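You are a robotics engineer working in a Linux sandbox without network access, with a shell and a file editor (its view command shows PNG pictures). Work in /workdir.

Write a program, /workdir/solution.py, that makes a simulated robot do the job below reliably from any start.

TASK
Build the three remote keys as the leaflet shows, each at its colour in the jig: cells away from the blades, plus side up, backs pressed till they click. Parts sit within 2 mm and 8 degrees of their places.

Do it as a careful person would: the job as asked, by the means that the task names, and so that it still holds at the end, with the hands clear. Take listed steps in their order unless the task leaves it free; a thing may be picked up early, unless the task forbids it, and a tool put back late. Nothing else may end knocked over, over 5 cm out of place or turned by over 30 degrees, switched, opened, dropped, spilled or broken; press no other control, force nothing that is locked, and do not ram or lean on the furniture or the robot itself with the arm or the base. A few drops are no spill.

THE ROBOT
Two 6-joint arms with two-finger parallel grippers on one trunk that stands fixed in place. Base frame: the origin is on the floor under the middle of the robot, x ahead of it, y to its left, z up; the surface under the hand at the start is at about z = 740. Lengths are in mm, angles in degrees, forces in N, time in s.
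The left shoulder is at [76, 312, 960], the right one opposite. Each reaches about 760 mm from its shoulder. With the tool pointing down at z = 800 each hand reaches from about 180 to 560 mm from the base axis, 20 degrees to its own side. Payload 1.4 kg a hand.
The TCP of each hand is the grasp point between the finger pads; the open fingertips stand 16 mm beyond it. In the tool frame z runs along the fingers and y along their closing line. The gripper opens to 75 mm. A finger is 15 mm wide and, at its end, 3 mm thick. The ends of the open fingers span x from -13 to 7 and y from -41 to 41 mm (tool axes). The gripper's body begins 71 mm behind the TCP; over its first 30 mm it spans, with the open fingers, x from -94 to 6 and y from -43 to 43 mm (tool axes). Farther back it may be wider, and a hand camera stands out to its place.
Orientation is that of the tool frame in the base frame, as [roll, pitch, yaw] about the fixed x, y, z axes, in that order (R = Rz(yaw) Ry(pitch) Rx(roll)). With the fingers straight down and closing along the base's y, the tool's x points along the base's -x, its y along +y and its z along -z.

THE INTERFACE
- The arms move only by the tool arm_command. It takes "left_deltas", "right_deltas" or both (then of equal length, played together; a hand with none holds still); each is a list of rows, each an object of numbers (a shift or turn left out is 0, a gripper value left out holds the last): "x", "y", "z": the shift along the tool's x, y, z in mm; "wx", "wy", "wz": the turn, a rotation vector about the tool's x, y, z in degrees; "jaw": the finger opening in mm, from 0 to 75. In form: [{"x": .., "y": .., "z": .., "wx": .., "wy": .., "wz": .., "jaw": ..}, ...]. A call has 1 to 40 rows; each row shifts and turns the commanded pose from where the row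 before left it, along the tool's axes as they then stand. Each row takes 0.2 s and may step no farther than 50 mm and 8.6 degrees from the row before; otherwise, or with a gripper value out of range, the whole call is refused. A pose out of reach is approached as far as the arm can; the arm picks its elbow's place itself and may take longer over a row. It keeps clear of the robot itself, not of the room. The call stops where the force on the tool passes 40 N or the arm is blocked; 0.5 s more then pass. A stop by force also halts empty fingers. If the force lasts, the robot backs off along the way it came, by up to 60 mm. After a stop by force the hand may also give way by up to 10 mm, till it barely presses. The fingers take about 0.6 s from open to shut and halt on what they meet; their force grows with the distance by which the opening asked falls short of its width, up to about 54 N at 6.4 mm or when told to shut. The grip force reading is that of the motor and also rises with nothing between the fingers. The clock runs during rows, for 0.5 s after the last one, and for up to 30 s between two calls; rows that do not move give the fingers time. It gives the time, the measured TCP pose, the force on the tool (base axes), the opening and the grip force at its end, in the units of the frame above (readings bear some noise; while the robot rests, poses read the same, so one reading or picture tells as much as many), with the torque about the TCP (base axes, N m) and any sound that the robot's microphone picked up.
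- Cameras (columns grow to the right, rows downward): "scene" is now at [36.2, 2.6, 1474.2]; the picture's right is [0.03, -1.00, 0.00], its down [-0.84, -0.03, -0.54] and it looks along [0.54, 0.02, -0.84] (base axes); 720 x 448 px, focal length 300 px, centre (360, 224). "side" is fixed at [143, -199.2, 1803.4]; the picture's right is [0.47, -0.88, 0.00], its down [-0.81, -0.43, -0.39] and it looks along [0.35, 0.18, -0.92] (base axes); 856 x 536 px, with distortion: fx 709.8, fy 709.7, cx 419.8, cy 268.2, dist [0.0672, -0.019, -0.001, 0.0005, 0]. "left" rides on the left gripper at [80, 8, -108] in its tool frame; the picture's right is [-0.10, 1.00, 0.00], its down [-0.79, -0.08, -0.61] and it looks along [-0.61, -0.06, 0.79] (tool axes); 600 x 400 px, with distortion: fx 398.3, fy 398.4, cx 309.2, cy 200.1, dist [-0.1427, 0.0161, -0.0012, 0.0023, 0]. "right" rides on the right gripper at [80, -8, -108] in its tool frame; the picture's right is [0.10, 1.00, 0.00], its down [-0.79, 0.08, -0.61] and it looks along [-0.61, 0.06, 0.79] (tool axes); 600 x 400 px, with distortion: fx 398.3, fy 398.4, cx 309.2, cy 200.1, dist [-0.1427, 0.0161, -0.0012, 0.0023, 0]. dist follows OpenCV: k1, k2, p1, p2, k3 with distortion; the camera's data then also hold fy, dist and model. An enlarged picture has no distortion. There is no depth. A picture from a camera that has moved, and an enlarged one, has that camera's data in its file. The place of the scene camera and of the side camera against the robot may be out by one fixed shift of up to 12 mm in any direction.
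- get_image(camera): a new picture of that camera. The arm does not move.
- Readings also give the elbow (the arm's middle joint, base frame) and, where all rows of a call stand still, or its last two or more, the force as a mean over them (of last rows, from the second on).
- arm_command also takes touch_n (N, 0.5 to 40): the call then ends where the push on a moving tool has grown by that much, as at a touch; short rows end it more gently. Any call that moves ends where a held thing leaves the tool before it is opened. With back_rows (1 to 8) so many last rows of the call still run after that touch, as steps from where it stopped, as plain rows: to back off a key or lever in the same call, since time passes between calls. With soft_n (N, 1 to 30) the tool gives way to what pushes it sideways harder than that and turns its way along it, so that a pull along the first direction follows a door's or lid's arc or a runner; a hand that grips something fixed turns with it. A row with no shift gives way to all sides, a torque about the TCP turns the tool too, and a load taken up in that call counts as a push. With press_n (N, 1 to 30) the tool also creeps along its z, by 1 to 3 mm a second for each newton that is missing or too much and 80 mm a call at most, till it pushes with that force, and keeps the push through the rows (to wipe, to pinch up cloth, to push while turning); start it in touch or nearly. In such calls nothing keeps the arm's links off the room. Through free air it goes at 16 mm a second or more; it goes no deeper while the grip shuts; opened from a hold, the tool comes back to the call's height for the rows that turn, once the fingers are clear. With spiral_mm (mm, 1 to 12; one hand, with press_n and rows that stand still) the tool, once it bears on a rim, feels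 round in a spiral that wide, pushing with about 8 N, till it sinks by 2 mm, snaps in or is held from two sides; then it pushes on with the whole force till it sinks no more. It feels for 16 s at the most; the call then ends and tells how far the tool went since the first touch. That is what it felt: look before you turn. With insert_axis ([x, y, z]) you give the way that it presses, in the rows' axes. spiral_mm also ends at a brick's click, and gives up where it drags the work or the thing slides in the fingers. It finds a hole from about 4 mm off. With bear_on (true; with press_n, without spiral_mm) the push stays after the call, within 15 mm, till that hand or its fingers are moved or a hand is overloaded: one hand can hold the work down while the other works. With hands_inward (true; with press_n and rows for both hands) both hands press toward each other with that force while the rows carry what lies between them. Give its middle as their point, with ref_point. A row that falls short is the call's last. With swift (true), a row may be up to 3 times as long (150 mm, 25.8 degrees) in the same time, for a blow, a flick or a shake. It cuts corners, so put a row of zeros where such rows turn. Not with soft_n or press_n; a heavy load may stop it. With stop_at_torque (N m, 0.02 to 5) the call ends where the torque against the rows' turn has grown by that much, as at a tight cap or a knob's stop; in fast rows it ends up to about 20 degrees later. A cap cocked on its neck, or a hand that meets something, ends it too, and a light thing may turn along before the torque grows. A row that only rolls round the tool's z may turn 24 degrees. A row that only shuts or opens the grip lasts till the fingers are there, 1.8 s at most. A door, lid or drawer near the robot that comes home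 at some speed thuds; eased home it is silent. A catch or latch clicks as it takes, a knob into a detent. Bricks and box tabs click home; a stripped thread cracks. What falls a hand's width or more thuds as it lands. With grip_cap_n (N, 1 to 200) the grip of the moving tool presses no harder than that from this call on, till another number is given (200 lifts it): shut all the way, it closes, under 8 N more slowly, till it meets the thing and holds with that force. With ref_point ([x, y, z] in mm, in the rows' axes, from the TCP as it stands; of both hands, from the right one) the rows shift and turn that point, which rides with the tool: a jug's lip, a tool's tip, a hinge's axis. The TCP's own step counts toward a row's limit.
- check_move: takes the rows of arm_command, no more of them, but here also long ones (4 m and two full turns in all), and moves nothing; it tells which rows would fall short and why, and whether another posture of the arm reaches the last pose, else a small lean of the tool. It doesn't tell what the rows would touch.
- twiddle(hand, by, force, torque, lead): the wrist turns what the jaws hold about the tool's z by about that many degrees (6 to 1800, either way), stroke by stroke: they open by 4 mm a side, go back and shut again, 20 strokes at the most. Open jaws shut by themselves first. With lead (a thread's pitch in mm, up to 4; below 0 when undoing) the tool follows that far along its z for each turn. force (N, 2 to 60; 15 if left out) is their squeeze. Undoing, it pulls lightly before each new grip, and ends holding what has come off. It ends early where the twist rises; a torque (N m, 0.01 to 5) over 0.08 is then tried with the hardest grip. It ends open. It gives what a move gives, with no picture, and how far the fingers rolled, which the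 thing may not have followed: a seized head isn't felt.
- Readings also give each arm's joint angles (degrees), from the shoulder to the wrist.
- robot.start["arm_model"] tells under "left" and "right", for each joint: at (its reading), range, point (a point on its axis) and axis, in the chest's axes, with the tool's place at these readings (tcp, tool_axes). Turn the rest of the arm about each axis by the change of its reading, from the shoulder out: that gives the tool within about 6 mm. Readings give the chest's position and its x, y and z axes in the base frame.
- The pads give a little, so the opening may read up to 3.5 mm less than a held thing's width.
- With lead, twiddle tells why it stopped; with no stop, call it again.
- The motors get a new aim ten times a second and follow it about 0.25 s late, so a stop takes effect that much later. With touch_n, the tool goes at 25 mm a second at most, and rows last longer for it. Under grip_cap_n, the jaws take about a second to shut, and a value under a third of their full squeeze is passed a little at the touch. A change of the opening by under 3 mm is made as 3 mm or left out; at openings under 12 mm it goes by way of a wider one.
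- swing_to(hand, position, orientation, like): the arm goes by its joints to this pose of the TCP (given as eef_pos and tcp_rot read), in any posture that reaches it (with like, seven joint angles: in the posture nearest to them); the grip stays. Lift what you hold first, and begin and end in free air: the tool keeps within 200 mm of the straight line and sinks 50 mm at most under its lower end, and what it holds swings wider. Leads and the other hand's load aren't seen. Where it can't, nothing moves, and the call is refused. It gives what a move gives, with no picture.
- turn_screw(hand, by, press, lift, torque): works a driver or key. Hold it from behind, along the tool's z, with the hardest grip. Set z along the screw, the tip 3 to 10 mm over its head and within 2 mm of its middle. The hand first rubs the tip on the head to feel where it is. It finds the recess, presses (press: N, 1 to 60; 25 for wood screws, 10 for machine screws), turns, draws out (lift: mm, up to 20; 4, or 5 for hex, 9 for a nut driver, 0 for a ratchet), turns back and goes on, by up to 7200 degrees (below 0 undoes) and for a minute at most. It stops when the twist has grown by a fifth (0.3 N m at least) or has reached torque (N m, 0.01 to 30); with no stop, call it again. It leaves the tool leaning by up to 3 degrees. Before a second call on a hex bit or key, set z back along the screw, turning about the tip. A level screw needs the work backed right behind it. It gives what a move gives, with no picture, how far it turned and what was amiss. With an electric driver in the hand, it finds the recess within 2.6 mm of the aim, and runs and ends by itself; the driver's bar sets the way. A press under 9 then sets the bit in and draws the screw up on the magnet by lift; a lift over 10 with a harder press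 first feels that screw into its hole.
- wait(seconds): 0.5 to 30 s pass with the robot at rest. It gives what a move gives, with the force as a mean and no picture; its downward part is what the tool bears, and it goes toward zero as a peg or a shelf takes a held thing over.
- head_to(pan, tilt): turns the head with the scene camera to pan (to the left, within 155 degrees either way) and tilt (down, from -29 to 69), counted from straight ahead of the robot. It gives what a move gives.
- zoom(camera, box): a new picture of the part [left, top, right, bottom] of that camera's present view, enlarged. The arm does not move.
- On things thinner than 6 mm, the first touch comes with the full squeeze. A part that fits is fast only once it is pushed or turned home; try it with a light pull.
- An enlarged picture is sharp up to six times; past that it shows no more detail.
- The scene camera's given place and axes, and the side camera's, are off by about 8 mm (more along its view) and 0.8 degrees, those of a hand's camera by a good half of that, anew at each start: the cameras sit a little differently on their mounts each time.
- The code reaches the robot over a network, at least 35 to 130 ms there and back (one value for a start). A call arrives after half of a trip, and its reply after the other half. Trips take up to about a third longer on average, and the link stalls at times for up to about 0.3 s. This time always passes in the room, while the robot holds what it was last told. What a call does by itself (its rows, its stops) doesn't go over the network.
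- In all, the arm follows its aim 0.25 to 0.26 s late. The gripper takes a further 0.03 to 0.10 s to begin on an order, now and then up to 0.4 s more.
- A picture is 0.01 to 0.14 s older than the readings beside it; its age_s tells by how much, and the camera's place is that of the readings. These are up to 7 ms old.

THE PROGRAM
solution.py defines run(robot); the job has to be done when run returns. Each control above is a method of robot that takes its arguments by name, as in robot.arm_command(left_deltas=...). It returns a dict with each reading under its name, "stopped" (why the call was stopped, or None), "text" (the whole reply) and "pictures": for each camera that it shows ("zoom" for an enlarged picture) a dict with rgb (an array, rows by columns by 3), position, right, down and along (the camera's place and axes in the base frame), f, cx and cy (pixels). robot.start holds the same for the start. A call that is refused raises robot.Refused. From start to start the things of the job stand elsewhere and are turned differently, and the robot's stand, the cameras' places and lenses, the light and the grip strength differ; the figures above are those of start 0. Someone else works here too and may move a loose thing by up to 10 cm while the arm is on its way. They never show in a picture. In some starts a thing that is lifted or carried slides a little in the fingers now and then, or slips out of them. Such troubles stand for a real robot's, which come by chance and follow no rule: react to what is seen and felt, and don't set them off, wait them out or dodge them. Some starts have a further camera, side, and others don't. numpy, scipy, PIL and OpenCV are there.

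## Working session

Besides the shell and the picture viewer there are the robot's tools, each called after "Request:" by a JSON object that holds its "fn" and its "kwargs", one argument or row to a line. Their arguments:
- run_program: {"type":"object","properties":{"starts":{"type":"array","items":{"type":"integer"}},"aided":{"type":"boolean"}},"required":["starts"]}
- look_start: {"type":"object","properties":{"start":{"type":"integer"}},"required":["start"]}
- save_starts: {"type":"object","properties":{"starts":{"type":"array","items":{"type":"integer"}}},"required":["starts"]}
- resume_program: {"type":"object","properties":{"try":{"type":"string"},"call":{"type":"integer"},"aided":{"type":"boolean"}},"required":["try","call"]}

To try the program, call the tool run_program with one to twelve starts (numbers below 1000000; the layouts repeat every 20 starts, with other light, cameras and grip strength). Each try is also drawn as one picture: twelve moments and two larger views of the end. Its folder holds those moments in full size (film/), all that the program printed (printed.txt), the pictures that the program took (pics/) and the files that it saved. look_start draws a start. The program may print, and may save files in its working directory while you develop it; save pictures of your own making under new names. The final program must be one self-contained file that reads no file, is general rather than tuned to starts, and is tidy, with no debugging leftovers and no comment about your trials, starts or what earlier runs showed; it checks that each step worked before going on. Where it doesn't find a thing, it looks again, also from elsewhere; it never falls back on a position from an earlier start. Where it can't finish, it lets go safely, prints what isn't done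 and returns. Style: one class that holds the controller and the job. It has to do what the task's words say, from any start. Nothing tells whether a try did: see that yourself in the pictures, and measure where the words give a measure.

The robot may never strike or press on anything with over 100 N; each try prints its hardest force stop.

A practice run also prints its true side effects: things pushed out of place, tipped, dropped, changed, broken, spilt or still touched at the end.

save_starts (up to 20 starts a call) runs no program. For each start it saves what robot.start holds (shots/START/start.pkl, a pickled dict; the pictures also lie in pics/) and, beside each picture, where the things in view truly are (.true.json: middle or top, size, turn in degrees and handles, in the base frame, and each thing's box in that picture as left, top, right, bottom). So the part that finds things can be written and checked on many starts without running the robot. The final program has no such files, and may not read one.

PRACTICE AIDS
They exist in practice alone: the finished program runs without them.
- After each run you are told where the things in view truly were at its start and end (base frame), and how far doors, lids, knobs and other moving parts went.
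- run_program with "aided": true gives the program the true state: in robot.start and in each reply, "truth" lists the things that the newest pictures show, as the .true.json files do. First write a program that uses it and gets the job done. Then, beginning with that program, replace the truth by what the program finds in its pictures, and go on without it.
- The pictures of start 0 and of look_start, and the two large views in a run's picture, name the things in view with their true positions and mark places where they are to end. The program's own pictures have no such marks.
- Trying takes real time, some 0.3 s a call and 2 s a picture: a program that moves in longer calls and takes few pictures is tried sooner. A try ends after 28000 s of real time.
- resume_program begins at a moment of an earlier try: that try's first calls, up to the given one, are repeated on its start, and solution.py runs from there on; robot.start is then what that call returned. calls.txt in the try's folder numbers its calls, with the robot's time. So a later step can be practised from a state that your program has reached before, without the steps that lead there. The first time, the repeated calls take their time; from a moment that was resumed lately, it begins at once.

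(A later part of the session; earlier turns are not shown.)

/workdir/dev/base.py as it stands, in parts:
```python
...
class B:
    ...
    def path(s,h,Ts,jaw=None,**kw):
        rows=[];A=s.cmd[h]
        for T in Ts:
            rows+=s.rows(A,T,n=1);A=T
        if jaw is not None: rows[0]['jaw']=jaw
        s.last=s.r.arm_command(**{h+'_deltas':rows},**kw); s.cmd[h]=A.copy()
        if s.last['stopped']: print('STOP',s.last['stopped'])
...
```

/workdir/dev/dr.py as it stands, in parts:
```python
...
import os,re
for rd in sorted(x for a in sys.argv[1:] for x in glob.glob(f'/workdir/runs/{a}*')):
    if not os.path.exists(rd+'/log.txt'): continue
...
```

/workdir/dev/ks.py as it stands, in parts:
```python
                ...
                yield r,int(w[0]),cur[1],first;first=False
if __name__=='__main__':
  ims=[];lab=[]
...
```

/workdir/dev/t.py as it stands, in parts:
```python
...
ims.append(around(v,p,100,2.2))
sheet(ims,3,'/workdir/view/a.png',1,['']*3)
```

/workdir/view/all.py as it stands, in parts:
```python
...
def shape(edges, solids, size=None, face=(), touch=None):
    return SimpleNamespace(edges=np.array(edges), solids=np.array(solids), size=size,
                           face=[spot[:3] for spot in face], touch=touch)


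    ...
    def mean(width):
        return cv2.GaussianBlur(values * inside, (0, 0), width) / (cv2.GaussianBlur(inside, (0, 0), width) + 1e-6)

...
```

Request:
{"fn": "run_program", "kwargs": {
  "starts": [100,101,102,103,104,105,106,107,108,109]
}}

```text
start 100: the program ran to its end; ended at 632 s after 638 calls; force stops 0; side effects: none; picture: runs/042_start100/film.png
truly, at the start (base frame, mm): key shell middle [457.0, 188.0, 759.0], turned -88.0 degrees; circuit board middle [475.0, -233.0, 759.0], turned -85.0 degrees; coin cell middle [533.0, 247.0, 748.0], turned -74.0 degrees; key shell middle [445.0, 126.0, 759.0], turned -88.0 degrees; circuit board middle [480.0, -303.0, 759.0], turned -87.0 degrees; coin cell middle [546.0, 201.0, 757.0], turned -85.0 degrees; key shell middle [439.0, 254.0, 759.0], turned -91.0 degrees; circuit board middle [487.0, -361.0, 759.0], turned -85.0 degrees; coin cell middle [547.0, 138.0, 757.0], turned -67.0 degrees; key back middle [642.0, -376.0, 748.0], turned 18.0 degrees; key back middle [625.0, -183.0, 748.0], turned -75.0 degrees; key back middle [571.0, -289.0, 754.0], turned -85.0 degrees
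truly, at the end (base frame, mm): key shell middle [491.0, 25.0, 756.0], turned -85.0 degrees; circuit board middle [485.0, -126.0, 759.0], turned -84.0 degrees; coin cell middle [457.0, 21.0, 760.0], turned -112.0 degrees; key shell middle [498.0, -50.0, 756.0], turned -85.0 degrees; circuit board middle [478.0, -51.0, 759.0], turned -85.0 degrees; coin cell middle [463.0, -53.0, 760.0], turned -119.0 degrees; key shell middle [505.0, -125.0, 756.0], turned -85.0 degrees; circuit board middle [471.0, 23.0, 759.0], turned -84.0 degrees; coin cell middle [469.0, -127.0, 760.0], turned -94.0 degrees; key back middle [471.0, 23.0, 763.0], turned 96.0 degrees; key back middle [478.0, -52.0, 763.0], turned -84.0 degrees; key back middle [485.0, -126.0, 763.0], turned -85.0 degrees

start 101: the program ran to its end; ended at 605 s after 593 calls; force stops 0; side effects: none; picture: runs/042_start101/film.png
truly, at the start (base frame, mm): key shell middle [489.0, 237.0, 759.0], turned -87.0 degrees; circuit board middle [478.0, -194.0, 759.0], turned -90.0 degrees; coin cell middle [572.0, 281.0, 748.0], turned -83.0 degrees; key shell middle [493.0, 168.0, 759.0], turned -90.0 degrees; circuit board middle [478.0, -258.0, 759.0], turned -90.0 degrees; coin cell middle [575.0, 240.0, 748.0], turned -93.0 degrees; key shell middle [489.0, 297.0, 759.0], turned -89.0 degrees; circuit board middle [481.0, -318.0, 759.0], turned -92.0 degrees; coin cell middle [591.0, 178.0, 753.0], turned -85.0 degrees; key back middle [568.0, -407.0, 744.0], turned -6.0 degrees; key back middle [568.0, -195.0, 754.0], turned -90.0 degrees; key back middle [668.0, -313.0, 744.0], turned -23.0 degrees
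truly, at the end (base frame, mm): key shell middle [517.0, 61.0, 756.0], turned -90.0 degrees; circuit board middle [498.0, 61.0, 759.0], turned -89.0 degrees; coin cell middle [483.0, 61.0, 760.0], turned -101.0 degrees; key shell middle [517.0, -14.0, 756.0], turned -90.0 degrees; circuit board middle [498.0, -89.0, 759.0], turned -90.0 degrees; coin cell middle [482.0, -14.0, 760.0], turned -127.0 degrees; key shell middle [517.0, -89.0, 756.0], turned -90.0 degrees; circuit board middle [497.0, -14.0, 759.0], turned -90.0 degrees; coin cell middle [483.0, -89.0, 760.0], turned 73.0 degrees; key back middle [497.0, 61.0, 763.0], turned 91.0 degrees; key back middle [497.0, -14.0, 763.0], turned -90.0 degrees; key back middle [497.0, -89.0, 763.0], turned 91.0 degrees
fit_part: stopped in row 17 (left hand): the held thing left the tool; the commanded pose is now the measured one

start 102: the program ran to its end; ended at 611 s after 650 calls; force stops 0; side effects: none; picture: runs/042_start102/film.png
truly, at the start (base frame, mm): key shell middle [479.0, 233.0, 759.0], turned -88.0 degrees; circuit board middle [461.0, -199.0, 759.0], turned -90.0 degrees; coin cell middle [575.0, 270.0, 748.0], turned -92.0 degrees; key shell middle [480.0, 160.0, 759.0], turned -86.0 degrees; circuit board middle [461.0, -263.0, 759.0], turned -90.0 degrees; coin cell middle [573.0, 227.0, 757.0], turned -90.0 degrees; key shell middle [478.0, 298.0, 759.0], turned -91.0 degrees; circuit board middle [472.0, -321.0, 759.0], turned -86.0 degrees; coin cell middle [570.0, 172.0, 754.0], turned -91.0 degrees; key back middle [575.0, -387.0, 747.0], turned -165.0 degrees; key back middle [551.0, -199.0, 754.0], turned -90.0 degrees; key back middle [551.0, -263.0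, 754.0], turned -90.0 degrees
truly, at the end (base frame, mm): key shell middle [501.0, 57.0, 756.0], turned -90.0 degrees; circuit board middle [481.0, 56.0, 759.0], turned -90.0 degrees; coin cell middle [466.0, 56.0, 760.0], turned -100.0 degrees; key shell middle [501.0, -18.0, 756.0], turned -90.0 degrees; circuit board middle [481.0, -94.0, 759.0], turned -90.0 degrees; coin cell middle [466.0, -18.0, 760.0], turned -114.0 degrees; key shell middle [500.0, -93.0, 756.0], turned -90.0 degrees; circuit board middle [481.0, -18.0, 759.0], turned -90.0 degrees; coin cell middle [465.0, -94.0, 760.0], turned -160.0 degrees; key back middle [481.0, 57.0, 763.0], turned -90.0 degrees; key back middle [481.0, -18.0, 763.0], turned -90.0 degrees; key back middle [480.0, -93.0, 763.0], turned -90.0 degrees
fit_part: a back is not where it was

start 103: the program ran to its end; ended at 626 s after 663 calls; force stops 0; side effects: none; picture: runs/042_start103/film.png
truly, at the start (base frame, mm): key shell middle [441.0, 305.0, 759.0], turned -84.0 degrees; circuit board middle [472.0, -120.0, 759.0], turned -84.0 degrees; coin cell middle [531.0, 365.0, 752.0], turned -84.0 degrees; key shell middle [448.0, 241.0, 759.0], turned -84.0 degrees; circuit board middle [479.0, -184.0, 759.0], turned -84.0 degrees; coin cell middle [536.0, 316.0, 757.0], turned -84.0 degrees; key shell middle [447.0, 365.0, 759.0], turned -88.0 degrees; circuit board middle [486.0, -247.0, 759.0], turned -84.0 degrees; coin cell middle [536.0, 270.0, 748.0], turned -101.0 degrees; key back middle [607.0, -364.0, 744.0], turned 24.0 degrees; key back middle [662.0, -119.0, 744.0], turned -160.0 degrees; key back middle [645.0, -234.0, 748.0], turned 99.0 degrees
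truly, at the end (base frame, mm): key shell middle [484.0, 138.0, 756.0], turned -84.0 degrees; circuit board middle [465.0, 136.0, 759.0], turned -83.0 degrees; coin cell middle [467.0, -15.0, 760.0], turned 159.0 degrees; key shell middle [492.0, 64.0, 756.0], turned -84.0 degrees; circuit board middle [471.0, 61.0, 759.0], turned -84.0 degrees; coin cell middle [450.0, 133.0, 760.0], turned 157.0 degrees; key shell middle [500.0, -11.0, 756.0], turned -84.0 degrees; circuit board middle [481.0, -13.0, 759.0], turned -83.0 degrees; coin cell middle [457.0, 59.0, 760.0], turned -151.0 degrees; key back middle [464.0, 136.0, 763.0], turned 96.0 degrees; key back middle [472.0, 61.0, 763.0], turned -84.0 degrees; key back middle [480.0, -13.0, 763.0], turned 96.0 degrees
fit_part: the board of the red key doesn't go home
fit_part: a cell is not where it was

start 104: the program ran to its end; ended at 852 s after 816 calls; force stops 0; side effects: none; picture: runs/042_start104/film.png
truly, at the start (base frame, mm): key shell middle [458.0, 299.0, 759.0], turned -84.0 degrees; circuit board middle [486.0, -126.0, 759.0], turned -84.0 degrees; coin cell middle [549.0, 364.0, 754.0], turned -89.0 degrees; key shell middle [470.0, 233.0, 759.0], turned -75.0 degrees; circuit board middle [489.0, -188.0, 759.0], turned -82.0 degrees; coin cell middle [551.0, 306.0, 757.0], turned -79.0 degrees; key shell middle [456.0, 370.0, 759.0], turned -85.0 degrees; circuit board middle [499.0, -253.0, 759.0], turned -84.0 degrees; coin cell middle [560.0, 245.0, 757.0], turned -84.0 degrees; key back middle [704.0, -185.0, 744.0], turned 49.0 degrees; key back middle [623.0, -65.0, 748.0], turned -64.0 degrees; key back middle [582.0, -180.0, 754.0], turned -84.0 degrees
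truly, at the end (base frame, mm): key shell middle [499.0, 133.0, 756.0], turned -84.0 degrees; circuit board middle [488.0, 56.0, 759.0], turned -84.0 degrees; coin cell middle [480.0, -20.0, 760.0], turned -79.0 degrees; key shell middle [507.0, 58.0, 756.0], turned -84.0 degrees; circuit board middle [495.0, -18.0, 759.0], turned -84.0 degrees; coin cell middle [464.0, 129.0, 760.0], turned 158.0 degrees; key shell middle [515.0, -17.0, 756.0], turned -84.0 degrees; circuit board middle [479.0, 131.0, 759.0], turned -83.0 degrees; coin cell middle [473.0, 55.0, 760.0], turned 94.0 degrees; key back middle [479.0, 131.0, 763.0], turned 96.0 degrees; key back middle [487.0, 56.0, 763.0], turned -84.0 degrees; key back middle [495.0, -19.0, 763.0], turned -84.0 degrees
fit_part: the shell of the blue key has left its place

start 105: the program ran to its end; ended at 717 s after 689 calls; force stops 0; side effects: none; picture: runs/042_start105/film.png
truly, at the start (base frame, mm): key shell middle [489.0, 202.0, 759.0], turned -93.0 degrees; circuit board middle [455.0, -222.0, 759.0], turned -93.0 degrees; coin cell middle [585.0, 252.0, 754.0], turned -104.0 degrees; key shell middle [484.0, 132.0, 759.0], turned -97.0 degrees; circuit board middle [449.0, -281.0, 759.0], turned -93.0 degrees; coin cell middle [578.0, 183.0, 748.0], turned -98.0 degrees; key shell middle [490.0, 259.0, 759.0], turned -94.0 degrees; circuit board middle [458.0, -346.0, 759.0], turned -95.0 degrees; coin cell middle [573.0, 131.0, 754.0], turned -83.0 degrees; key back middle [539.0, -354.0, 754.0], turned -93.0 degrees; key back middle [583.0, -138.0, 751.0], turned 64.0 degrees; key back middle [542.0, -290.0, 754.0], turned -93.0 degrees
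truly, at the end (base frame, mm): key shell middle [506.0, 31.0, 756.0], turned -93.0 degrees; circuit board middle [485.0, 32.0, 759.0], turned -93.0 degrees; coin cell middle [468.0, -42.0, 760.0], turned 14.0 degrees; key shell middle [502.0, -44.0, 756.0], turned -93.0 degrees; circuit board middle [479.0, -119.0, 759.0], turned -92.0 degrees; coin cell middle [470.0, 33.0, 760.0], turned 87.0 degrees; key shell middle [499.0, -119.0, 756.0], turned -93.0 degrees; circuit board middle [483.0, -43.0, 759.0], turned -92.0 degrees; coin cell middle [465.0, -118.0, 760.0], turned -107.0 degrees; key back middle [486.0, 32.0, 763.0], turned -93.0 degrees; key back middle [482.0, -43.0, 763.0], turned 87.0 degrees; key back middle [479.0, -118.0, 763.0], turned -93.0 degrees
fit_part: a back is not where it was

start 106: the program ran to its end; ended at 622 s after 616 calls; force stops 0; side effects: none; picture: runs/042_start106/film.png
truly, at the start (base frame, mm): key shell middle [443.0, 243.0, 759.0], turned -90.0 degrees; circuit board middle [473.0, -191.0, 759.0], turned -91.0 degrees; coin cell middle [544.0, 304.0, 757.0], turned -80.0 degrees; key shell middle [465.0, 175.0, 759.0], turned -82.0 degrees; circuit board middle [465.0, -248.0, 759.0], turned -98.0 degrees; coin cell middle [550.0, 238.0, 755.0], turned -96.0 degrees; key shell middle [448.0, 310.0, 759.0], turned -92.0 degrees; circuit board middle [463.0, -313.0, 759.0], turned -87.0 degrees; coin cell middle [550.0, 181.0, 757.0], turned -87.0 degrees; key back middle [692.0, -272.0, 744.0], turned 65.0 degrees; key back middle [544.0, -120.0, 753.0], turned 119.0 degrees; key back middle [549.0, -245.0, 754.0], turned -87.0 degrees
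truly, at the end (base frame, mm): key shell middle [484.0, 71.0, 756.0], turned -87.0 degrees; circuit board middle [465.0, 71.0, 759.0], turned -87.0 degrees; coin cell middle [450.0, 70.0, 760.0], turned 166.0 degrees; key shell middle [488.0, -3.0, 756.0], turned -87.0 degrees; circuit board middle [470.0, -79.0, 759.0], turned -87.0 degrees; coin cell middle [456.0, -79.0, 760.0], turned -87.0 degrees; key shell middle [491.0, -78.0, 756.0], turned -87.0 degrees; circuit board middle [468.0, -4.0, 759.0], turned -88.0 degrees; coin cell middle [453.0, -5.0, 760.0], turned -111.0 degrees; key back middle [464.0, 71.0, 763.0], turned 94.0 degrees; key back middle [468.0, -4.0, 763.0], turned 93.0 degrees; key back middle [471.0, -79.0, 763.0], turned -88.0 degrees

start 107: the program ran to its end; ended at 864 s after 942 calls; force stops 0; side effects: none; picture: runs/042_start107/film.png
truly, at the start (base frame, mm): key shell middle [462.0, 122.0, 759.0], turned -93.0 degrees; circuit board middle [428.0, -303.0, 759.0], turned -93.0 degrees; coin cell middle [551.0, 170.0, 748.0], turned -94.0 degrees; key shell middle [453.0, 60.0, 759.0], turned -95.0 degrees; circuit board middle [437.0, -370.0, 759.0], turned -93.0 degrees; coin cell middle [547.0, 96.0, 748.0], turned -90.0 degrees; key shell middle [472.0, 185.0, 759.0], turned -93.0 degrees; circuit board middle [421.0, -431.0, 759.0], turned -93.0 degrees; coin cell middle [545.0, 56.0, 748.0], turned -97.0 degrees; key back middle [549.0, -521.0, 744.0], turned -163.0 degrees; key back middle [581.0, -323.0, 748.0], turned 23.0 degrees; key back middle [577.0, -430.0, 748.0], turned -34.0 degrees; leaflet middle [768.0, -225.0, 873.0], turned -93.0 degrees
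truly, at the end (base frame, mm): key shell middle [483.0, -51.0, 756.0], turned -93.0 degrees; circuit board middle [458.0, -125.0, 759.0], turned -93.0 degrees; coin cell middle [447.0, -49.0, 760.0], turned -133.0 degrees; key shell middle [478.0, -125.0, 756.0], turned -93.0 degrees; circuit board middle [454.0, -200.0, 759.0], turned -93.0 degrees; coin cell middle [440.0, -199.0, 760.0], turned -50.0 degrees; key shell middle [474.0, -200.0, 756.0], turned -93.0 degrees; circuit board middle [462.0, -50.0, 759.0], turned -93.0 degrees; coin cell middle [442.0, -124.0, 760.0], turned -144.0 degrees; key back middle [463.0, -49.0, 763.0], turned -94.0 degrees; key back middle [458.0, -124.0, 763.0], turned 86.0 degrees; key back middle [454.0, -199.0, 763.0], turned 88.0 degrees
fit_part: stopped in row 5 (left hand): the held thing left the tool; the commanded pose is now the measured one
fit_part: stopped in row 3 (right hand): the held thing left the tool; the commanded pose is now the measured one

start 108: the program ran to its end; ended at 701 s after 674 calls; force stops 0; side effects: none; picture: runs/042_start108/film.png
truly, at the start (base frame, mm): key shell middle [503.0, 278.0, 759.0], turned -100.0 degrees; circuit board middle [450.0, -140.0, 759.0], turned -95.0 degrees; coin cell middle [606.0, 337.0, 757.0], turned -98.0 degrees; key shell middle [499.0, 218.0, 759.0], turned -95.0 degrees; circuit board middle [461.0, -205.0, 759.0], turned -96.0 degrees; coin cell middle [587.0, 275.0, 752.0], turned -92.0 degrees; key shell middle [511.0, 346.0, 759.0], turned -95.0 degrees; circuit board middle [437.0, -268.0, 759.0], turned -95.0 degrees; coin cell middle [595.0, 210.0, 757.0], turned -91.0 degrees; key back middle [420.0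, -362.0, 744.0], turned -156.0 degrees; key back middle [539.0, -149.0, 754.0], turned -95.0 degrees; key back middle [651.0, -192.0, 744.0], turned 180.0 degrees; leaflet middle [736.0, 75.0, 873.0], turned -94.0 degrees
truly, at the end (base frame, mm): key shell middle [514.0, 111.0, 756.0], turned -95.0 degrees; circuit board middle [494.0, 113.0, 759.0], turned -95.0 degrees; coin cell middle [471.0, 40.0, 760.0], turned -143.0 degrees; key shell middle [506.0, 35.0, 756.0], turned -95.0 degrees; circuit board middle [487.0, 38.0, 759.0], turned -95.0 degrees; coin cell middle [464.0, -36.0, 760.0], turned 45.0 degrees; key shell middle [499.0, -39.0, 756.0], turned -95.0 degrees; circuit board middle [479.0, -38.0, 759.0], turned -95.0 degrees; coin cell middle [479.0, 114.0, 760.0], turned -111.0 degrees; key back middle [494.0, 113.0, 763.0], turned -95.0 degrees; key back middle [486.0, 37.0, 763.0], turned -95.0 degrees; key back middle [479.0, -37.0, 763.0], turned -95.0 degrees

start 109: the program ran to its end; ended at 702 s after 749 calls; force stops 0; side effects: none; picture: runs/042_start109/film.png
truly, at the start (base frame, mm): key shell middle [494.0, 129.0, 759.0], turned -91.0 degrees; circuit board middle [437.0, -301.0, 759.0], turned -93.0 degrees; coin cell middle [583.0, 181.0, 752.0], turned -107.0 degrees; key shell middle [504.0, 66.0, 759.0], turned -97.0 degrees; circuit board middle [434.0, -360.0, 759.0], turned -95.0 degrees; coin cell middle [576.0, 135.0, 748.0], turned -96.0 degrees; key shell middle [502.0, 190.0, 759.0], turned -95.0 degrees; circuit board middle [428.0, -423.0, 759.0], turned -95.0 degrees; coin cell middle [586.0, 71.0, 748.0], turned -96.0 degrees; key back middle [485.0, -513.0, 744.0],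 turned 42.0 degrees; key back middle [530.0, -305.0, 754.0], turned -95.0 degrees; key back middle [710.0, -426.0, 744.0], turned 38.0 degrees
truly, at the end (base frame, mm): key shell middle [504.0, -45.0, 756.0], turned -95.0 degrees; circuit board middle [478.0, -118.0, 759.0], turned -95.0 degrees; coin cell middle [456.0, -191.0, 760.0], turned -95.0 degrees; key shell middle [497.0, -120.0, 756.0], turned -95.0 degrees; circuit board middle [471.0, -193.0, 759.0], turned -95.0 degrees; coin cell middle [469.0, -43.0, 760.0], turned -114.0 degrees; key shell middle [490.0, -195.0, 756.0], turned -95.0 degrees; circuit board middle [484.0, -44.0, 759.0], turned -95.0 degrees; coin cell middle [463.0, -117.0, 760.0], turned -81.0 degrees; key back middle [484.0, -44.0, 763.0], turned 85.0 degrees; key back middle [477.0, -118.0, 763.0], turned -95.0 degrees; key back middle [470.0, -193.0, 763.0], turned 85.0 degrees
```

```bash
cd /workdir; ls runs/042_start104/pics | wc -l; ls runs/042_start104/pics | head -30 | tr '\n' ' '; echo; ls runs/042_start104/pics | tail -30| tr '\n' ' '; echo; head -20 runs/042_start104/calls.txt | cut -c1-200; grep -c . runs/042_start104/calls.txt; grep -i -E "snap|click|thud" runs/042_start104/calls.txt | cut -c1-250 | head; ls runs/042_start104/film
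```

```text
568
000_left.json 000_left.png 000_right.json 000_right.png 000_scene.json 000_scene.png 000_side.json 000_side.png 005_scene.json 005_scene.png 006_zoom.json 006_zoom.png 007_zoom.json 007_zoom.png 008_zoom.json 008_zoom.png 009_zoom.json 009_zoom.png 010_zoom.json 010_zoom.png 011_zoom.json 011_zoom.png 012_zoom.json 012_zoom.png 013_zoom.json 013_zoom.png 016_right.json 016_right.png 020_left.json 020_left.png 
830_right.json 830_right.png 832_right.json 832_right.png 835_right.json 835_right.png 839_right.json 839_right.png 854_right.json 854_right.png 858_right.json 858_right.png 860_scene.json 860_scene.png 861_zoom.json 861_zoom.png 862_zoom.json 862_zoom.png 863_zoom.json 863_zoom.png 864_zoom.json 864_zoom.png 865_zoom.json 865_zoom.png 866_zoom.json 866_zoom.png 867_zoom.json 867_zoom.png 868_zoom.json 868_zoom.png 
1 1.3 s head_to
2 2.9 s arm_command
3 5.3 s arm_command
4 5.4 s get_image
5 5.5 s zoom
6 5.7 s zoom
7 5.8 s zoom
8 5.9 s zoom
9 6.0 s zoom
10 6.2 s zoom
11 6.3 s zoom
12 6.4 s zoom
13 15.9 s arm_command
14 16.0 s get_image
15 20.8 s arm_command
16 23.7 s arm_command
17 23.8 s get_image
18 26.9 s arm_command
19 27.0 s get_image
20 28.3 s arm_command
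816
00_0s.png
01_35s.png
02_81s.png
03_116s.png
04_183s.png
05_255s.png
06_384s.png
07_516s.png
08_639s.png
09_748s.png
10_799s.png
11_852s.png
```

```bash
cd /workdir; cat runs/042_start104/pics/006_zoom.json; cat > dev/sv.py <<'EOF'
# sv.py RUN [which...] : the jig in the head surveys of unaided runs (default: the last two)
import sys,glob,json,os,cv2,numpy as np
def surveys(r):
    out=[]
    for f in sorted(glob.glob(r+'/pics/*_scene.png'),key=lambda f:int(os.path.basename(f).split('_')[0])):
        n=int(os.path.basename(f).split('_')[0])
        fs=[f'{r}/pics/{n+i:03d}_zoom.png' for i in range(1,9)]
        if all(map(os.path.exists,fs)): out.append((n,fs))
    return out
def mosaic(fs):
    t=[cv2.resize(cv2.imread(f),(720,448)) for f in fs]
    return np.vstack([np.hstack(t[:4]),np.hstack(t[4:])])
def jigbox(im):
    s=cv2.GaussianBlur(im,(0,0),2).astype(float)
    ch=s/s.sum(2,keepdims=True).clip(1)
    red=(ch[...,2]>0.52).astype(np.float32);blue=((ch[...,0]>0.46)&(s[...,0]>1.35*s[...,1])).astype(np.float32)
    p=[]
    for m in (red,blue):
        m[:230]=0
        b=cv2.GaussianBlur(m,(0,0),25);p.append(np.unravel_index(b.argmax(),b.shape))
    y,x=np.mean(p,0).astype(int);y=min(max(y,140),im.shape[0]-160)
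    return y-130,y+150,x-230,x+230
if __name__=='__main__':
    rs=[x for a in sys.argv[1].split(',') for x in sorted(glob.glob(f'/workdir/runs/{a}*'))];tiles=[]
    for r in rs:
        S=surveys(r);b=jigbox(mosaic(S[-1][1]))
        if len(sys.argv)>2 and sys.argv[2]=='all': pick=range(len(S))
        elif len(sys.argv)>2: pick=[int(a) for a in sys.argv[2:]]
        else: pick=(-2,-1)
        for i in pick:
            c=mosaic(S[i][1])[b[0]:b[1],b[2]:b[3]].copy()
            cv2.putText(c,f'{r[-8:]} #{S[i][0]}',(3,14),0,0.5,(0,255,255),1);tiles.append(c)
    while len(tiles)%4: tiles.append(0*tiles[0])
    cv2.imwrite('/workdir/view/a.png',np.vstack([np.hstack(tiles[i:i+4]) for i in range(0,len(tiles),4)]))
EOF
python3 dev/sv.py 042
```

```text
{"position": [36.4, 0.2, 1474.4], "right": [0.0017, -1.0, 0.0], "down": [-0.8377, -0.0015, -0.5461], "along": [0.5461, 0.001, -0.8377], "f": 1799.4, "cx": 1439.5, "cy": 447.8, "age_s": 0.043}
```

View /workdir/view/a.png

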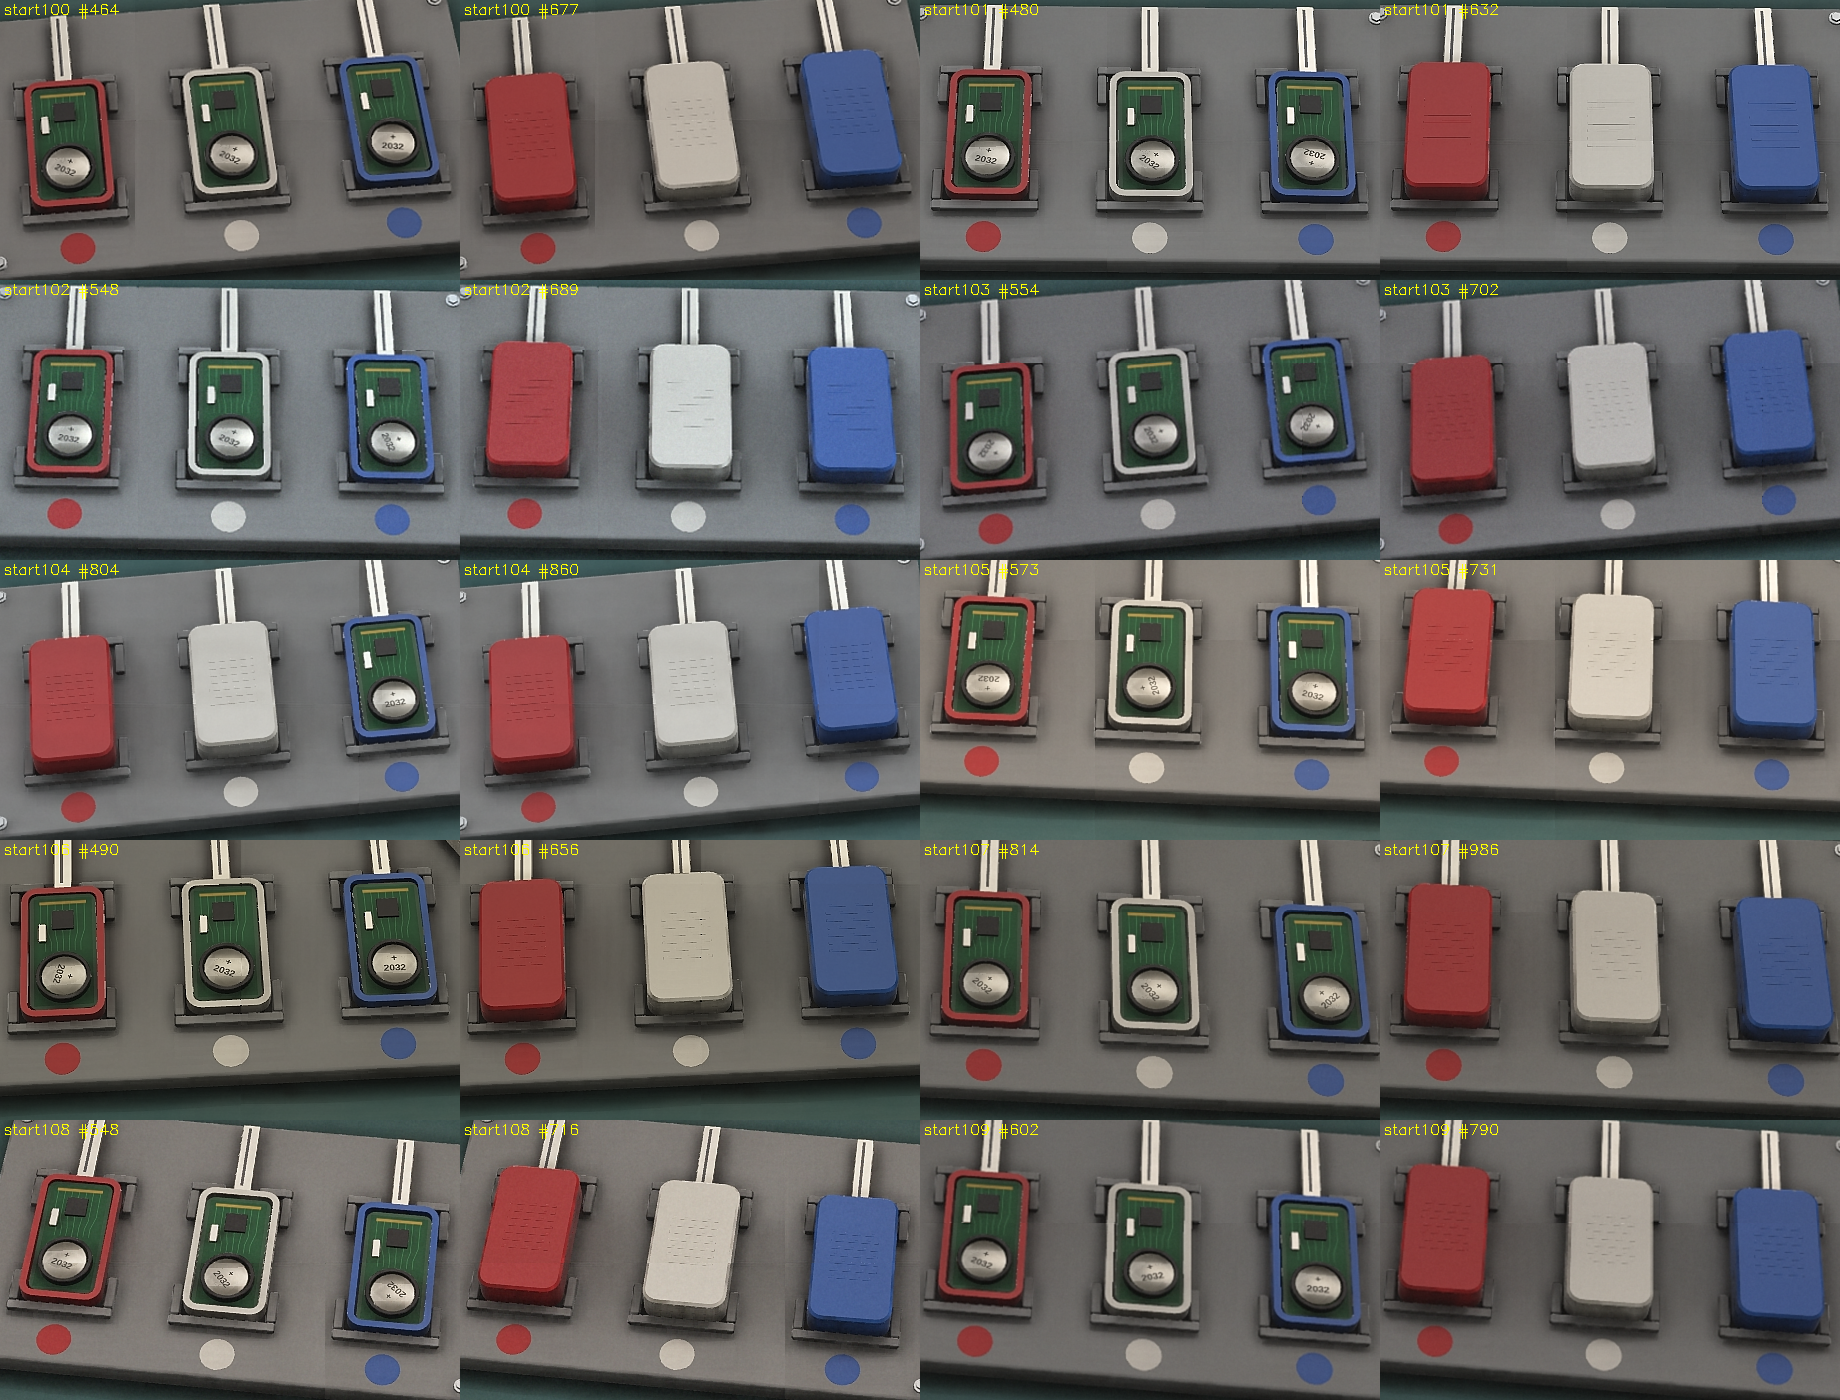

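```bash
cd /workdir; cat > dev/sw.py <<'EOF'
# sw.py RUN:i,j ... : whole-table head surveys
from sv import *
tiles=[]
for a in sys.argv[1:]:
    a,_,w=a.partition(':');r=glob.glob(f'/workdir/runs/{a}*')[0];S=surveys(r);print(a,[n for n,_ in S])
    for i in (map(int,w.split(',')) if w else range(len(S))):
        c=cv2.resize(mosaic(S[i][1])[100:896,500:2600],None,fx=.43,fy=.43,interpolation=cv2.INTER_AREA)
        cv2.putText(c,f'{r[-8:]} #{S[i][0]}',(3,14),0,0.5,(0,255,255),1);tiles.append(c)
while len(tiles)%2: tiles.append(0*tiles[0])
cv2.imwrite('/workdir/view/a.png',np.vstack([np.hstack(tiles[i:i+2]) for i in range(0,len(tiles),2)]))
EOF
cd dev; python3 -c "
from sv import *
for r in sorted(glob.glob('/workdir/runs/042*')): print(r[-3:],[n for n,_ in surveys(r)])"; python3 sw.py 042_start104:3,4 042_start102:3,4 042_start105:3,4 042_start103:2,5
```

```text
100 [5, 161, 275, 464, 677]
101 [5, 122, 166, 271, 480, 632]
102 [5, 169, 303, 536, 548, 689]
103 [5, 127, 180, 330, 467, 554, 702]
104 [5, 146, 295, 527, 753, 765, 777, 804, 860]
105 [5, 103, 185, 304, 573, 731]
106 [5, 139, 272, 490, 656]
107 [5, 194, 303, 484, 687, 814, 986]
108 [5, 154, 307, 548, 716]
109 [5, 183, 292, 602, 790]
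042_start104 [5, 146, 295, 527, 753, 765, 777, 804, 860]
042_start102 [5, 169, 303, 536, 548, 689]
042_start105 [5, 103, 185, 304, 573, 731]
042_start103 [5, 127, 180, 330, 467, 554, 702]
```

View /workdir/view/a.png

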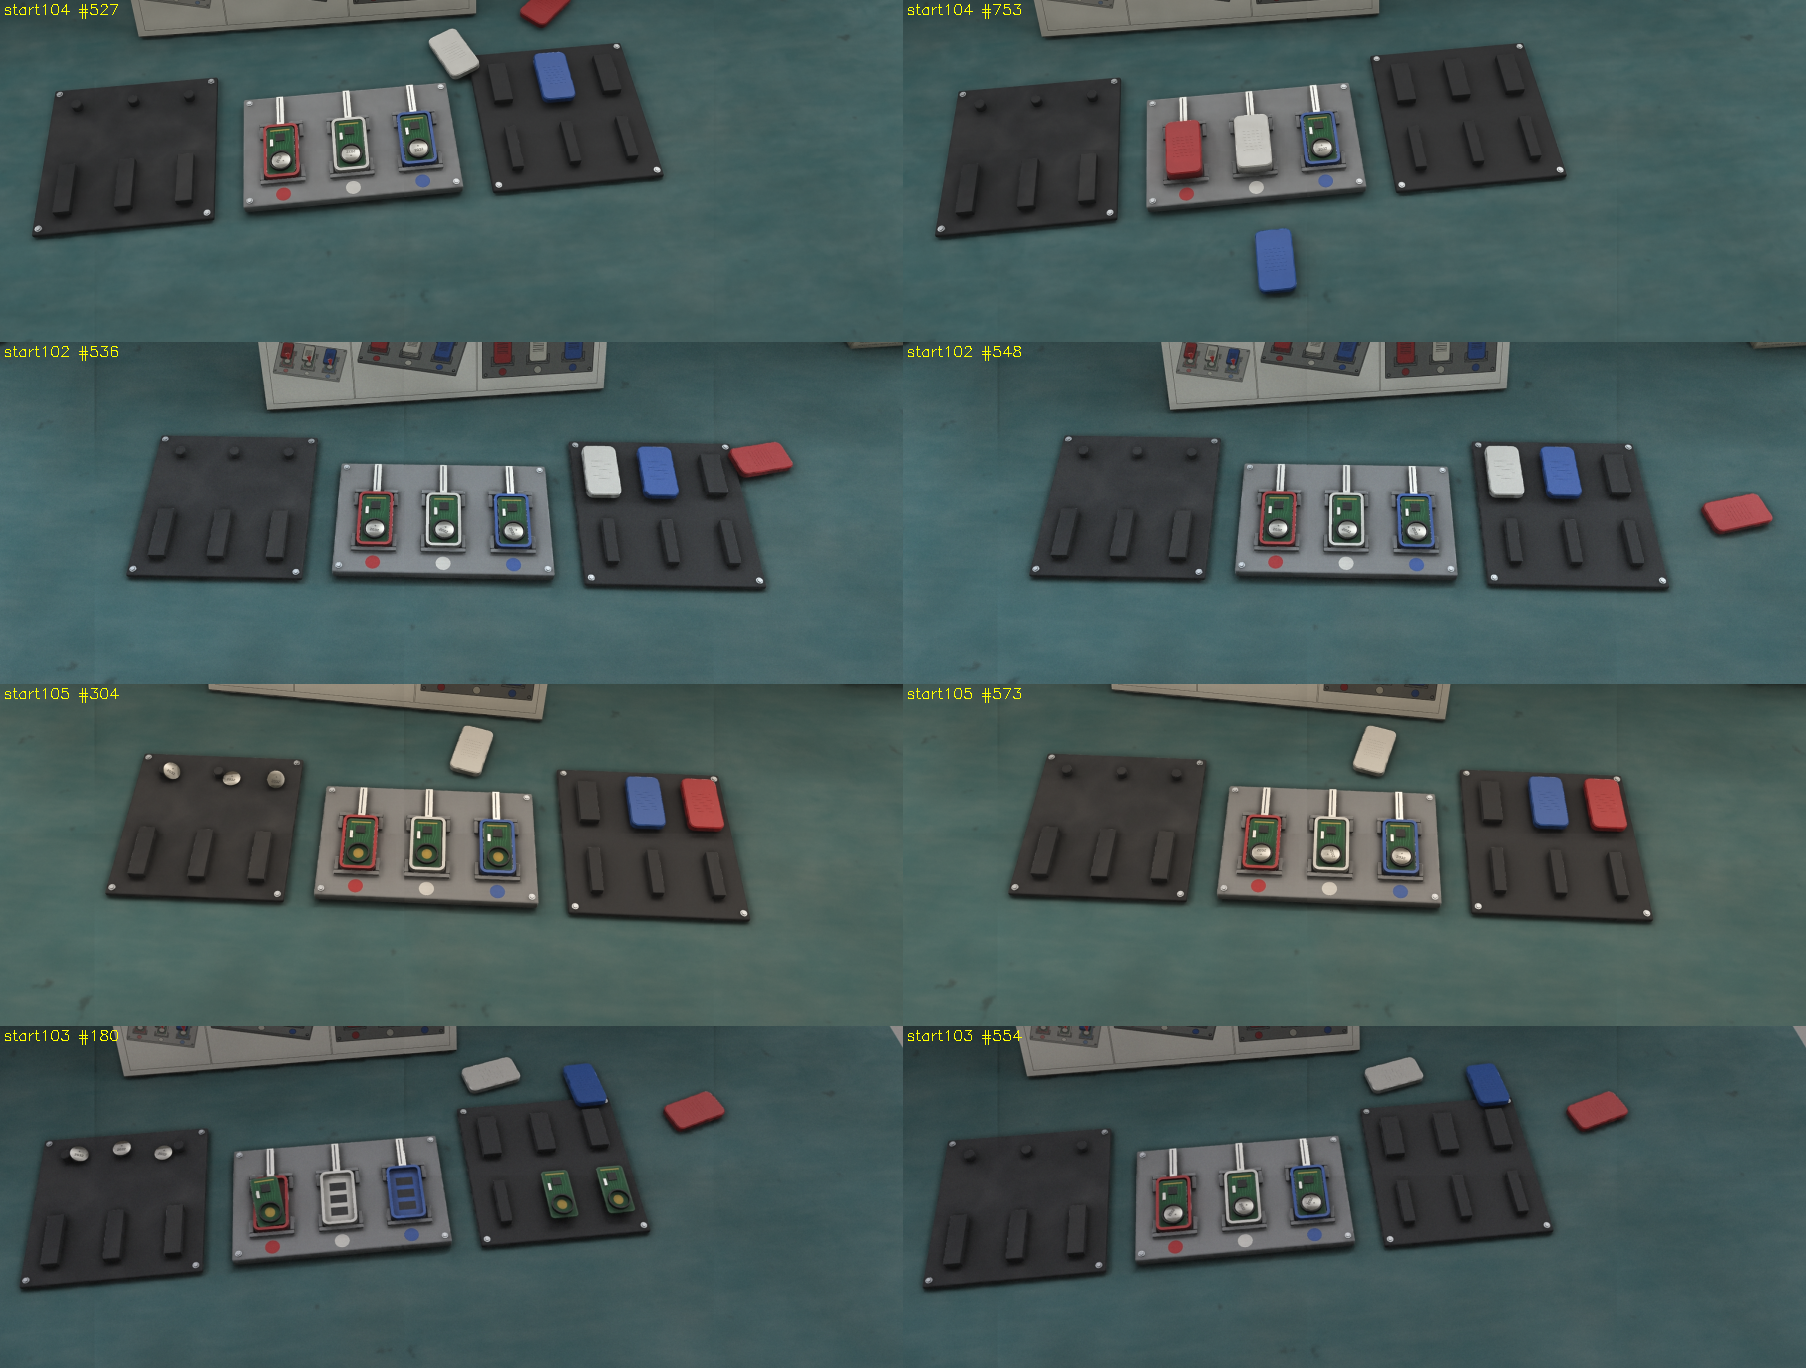

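```bash
cd /workdir; cat > dev/hp.py <<'EOF'
# hp.py cols RUN:from:to ... : hand pictures of a run
import sys,glob,os,cv2,numpy as np
cols=int(sys.argv[1]);tiles=[]
for a in sys.argv[2:]:
    a,f,t=a.split(':');r=glob.glob(f'/workdir/runs/{a}*')[0]
    for n in range(int(f),int(t)+1):
        for h in ('left','right'):
            p=f'{r}/pics/{n:03d}_{h}.png'
            if os.path.exists(p):
                c=cv2.imread(p);c=cv2.resize(c,(1800//cols,1200//cols),interpolation=cv2.INTER_AREA);cv2.putText(c,f'{r[-3:]} #{n} {h}',(3,14),0,0.5,(0,255,255),1);tiles.append(c)
print(len(tiles))
while len(tiles)%cols: tiles.append(0*tiles[0])
cv2.imwrite('/workdir/view/a.png',np.vstack([np.hstack(tiles[i:i+cols]) for i in range(0,len(tiles),cols)]))
EOF
python3 dev/hp.py 3 042_start104:725:741 042_start105:85:103
```

```text
6
```

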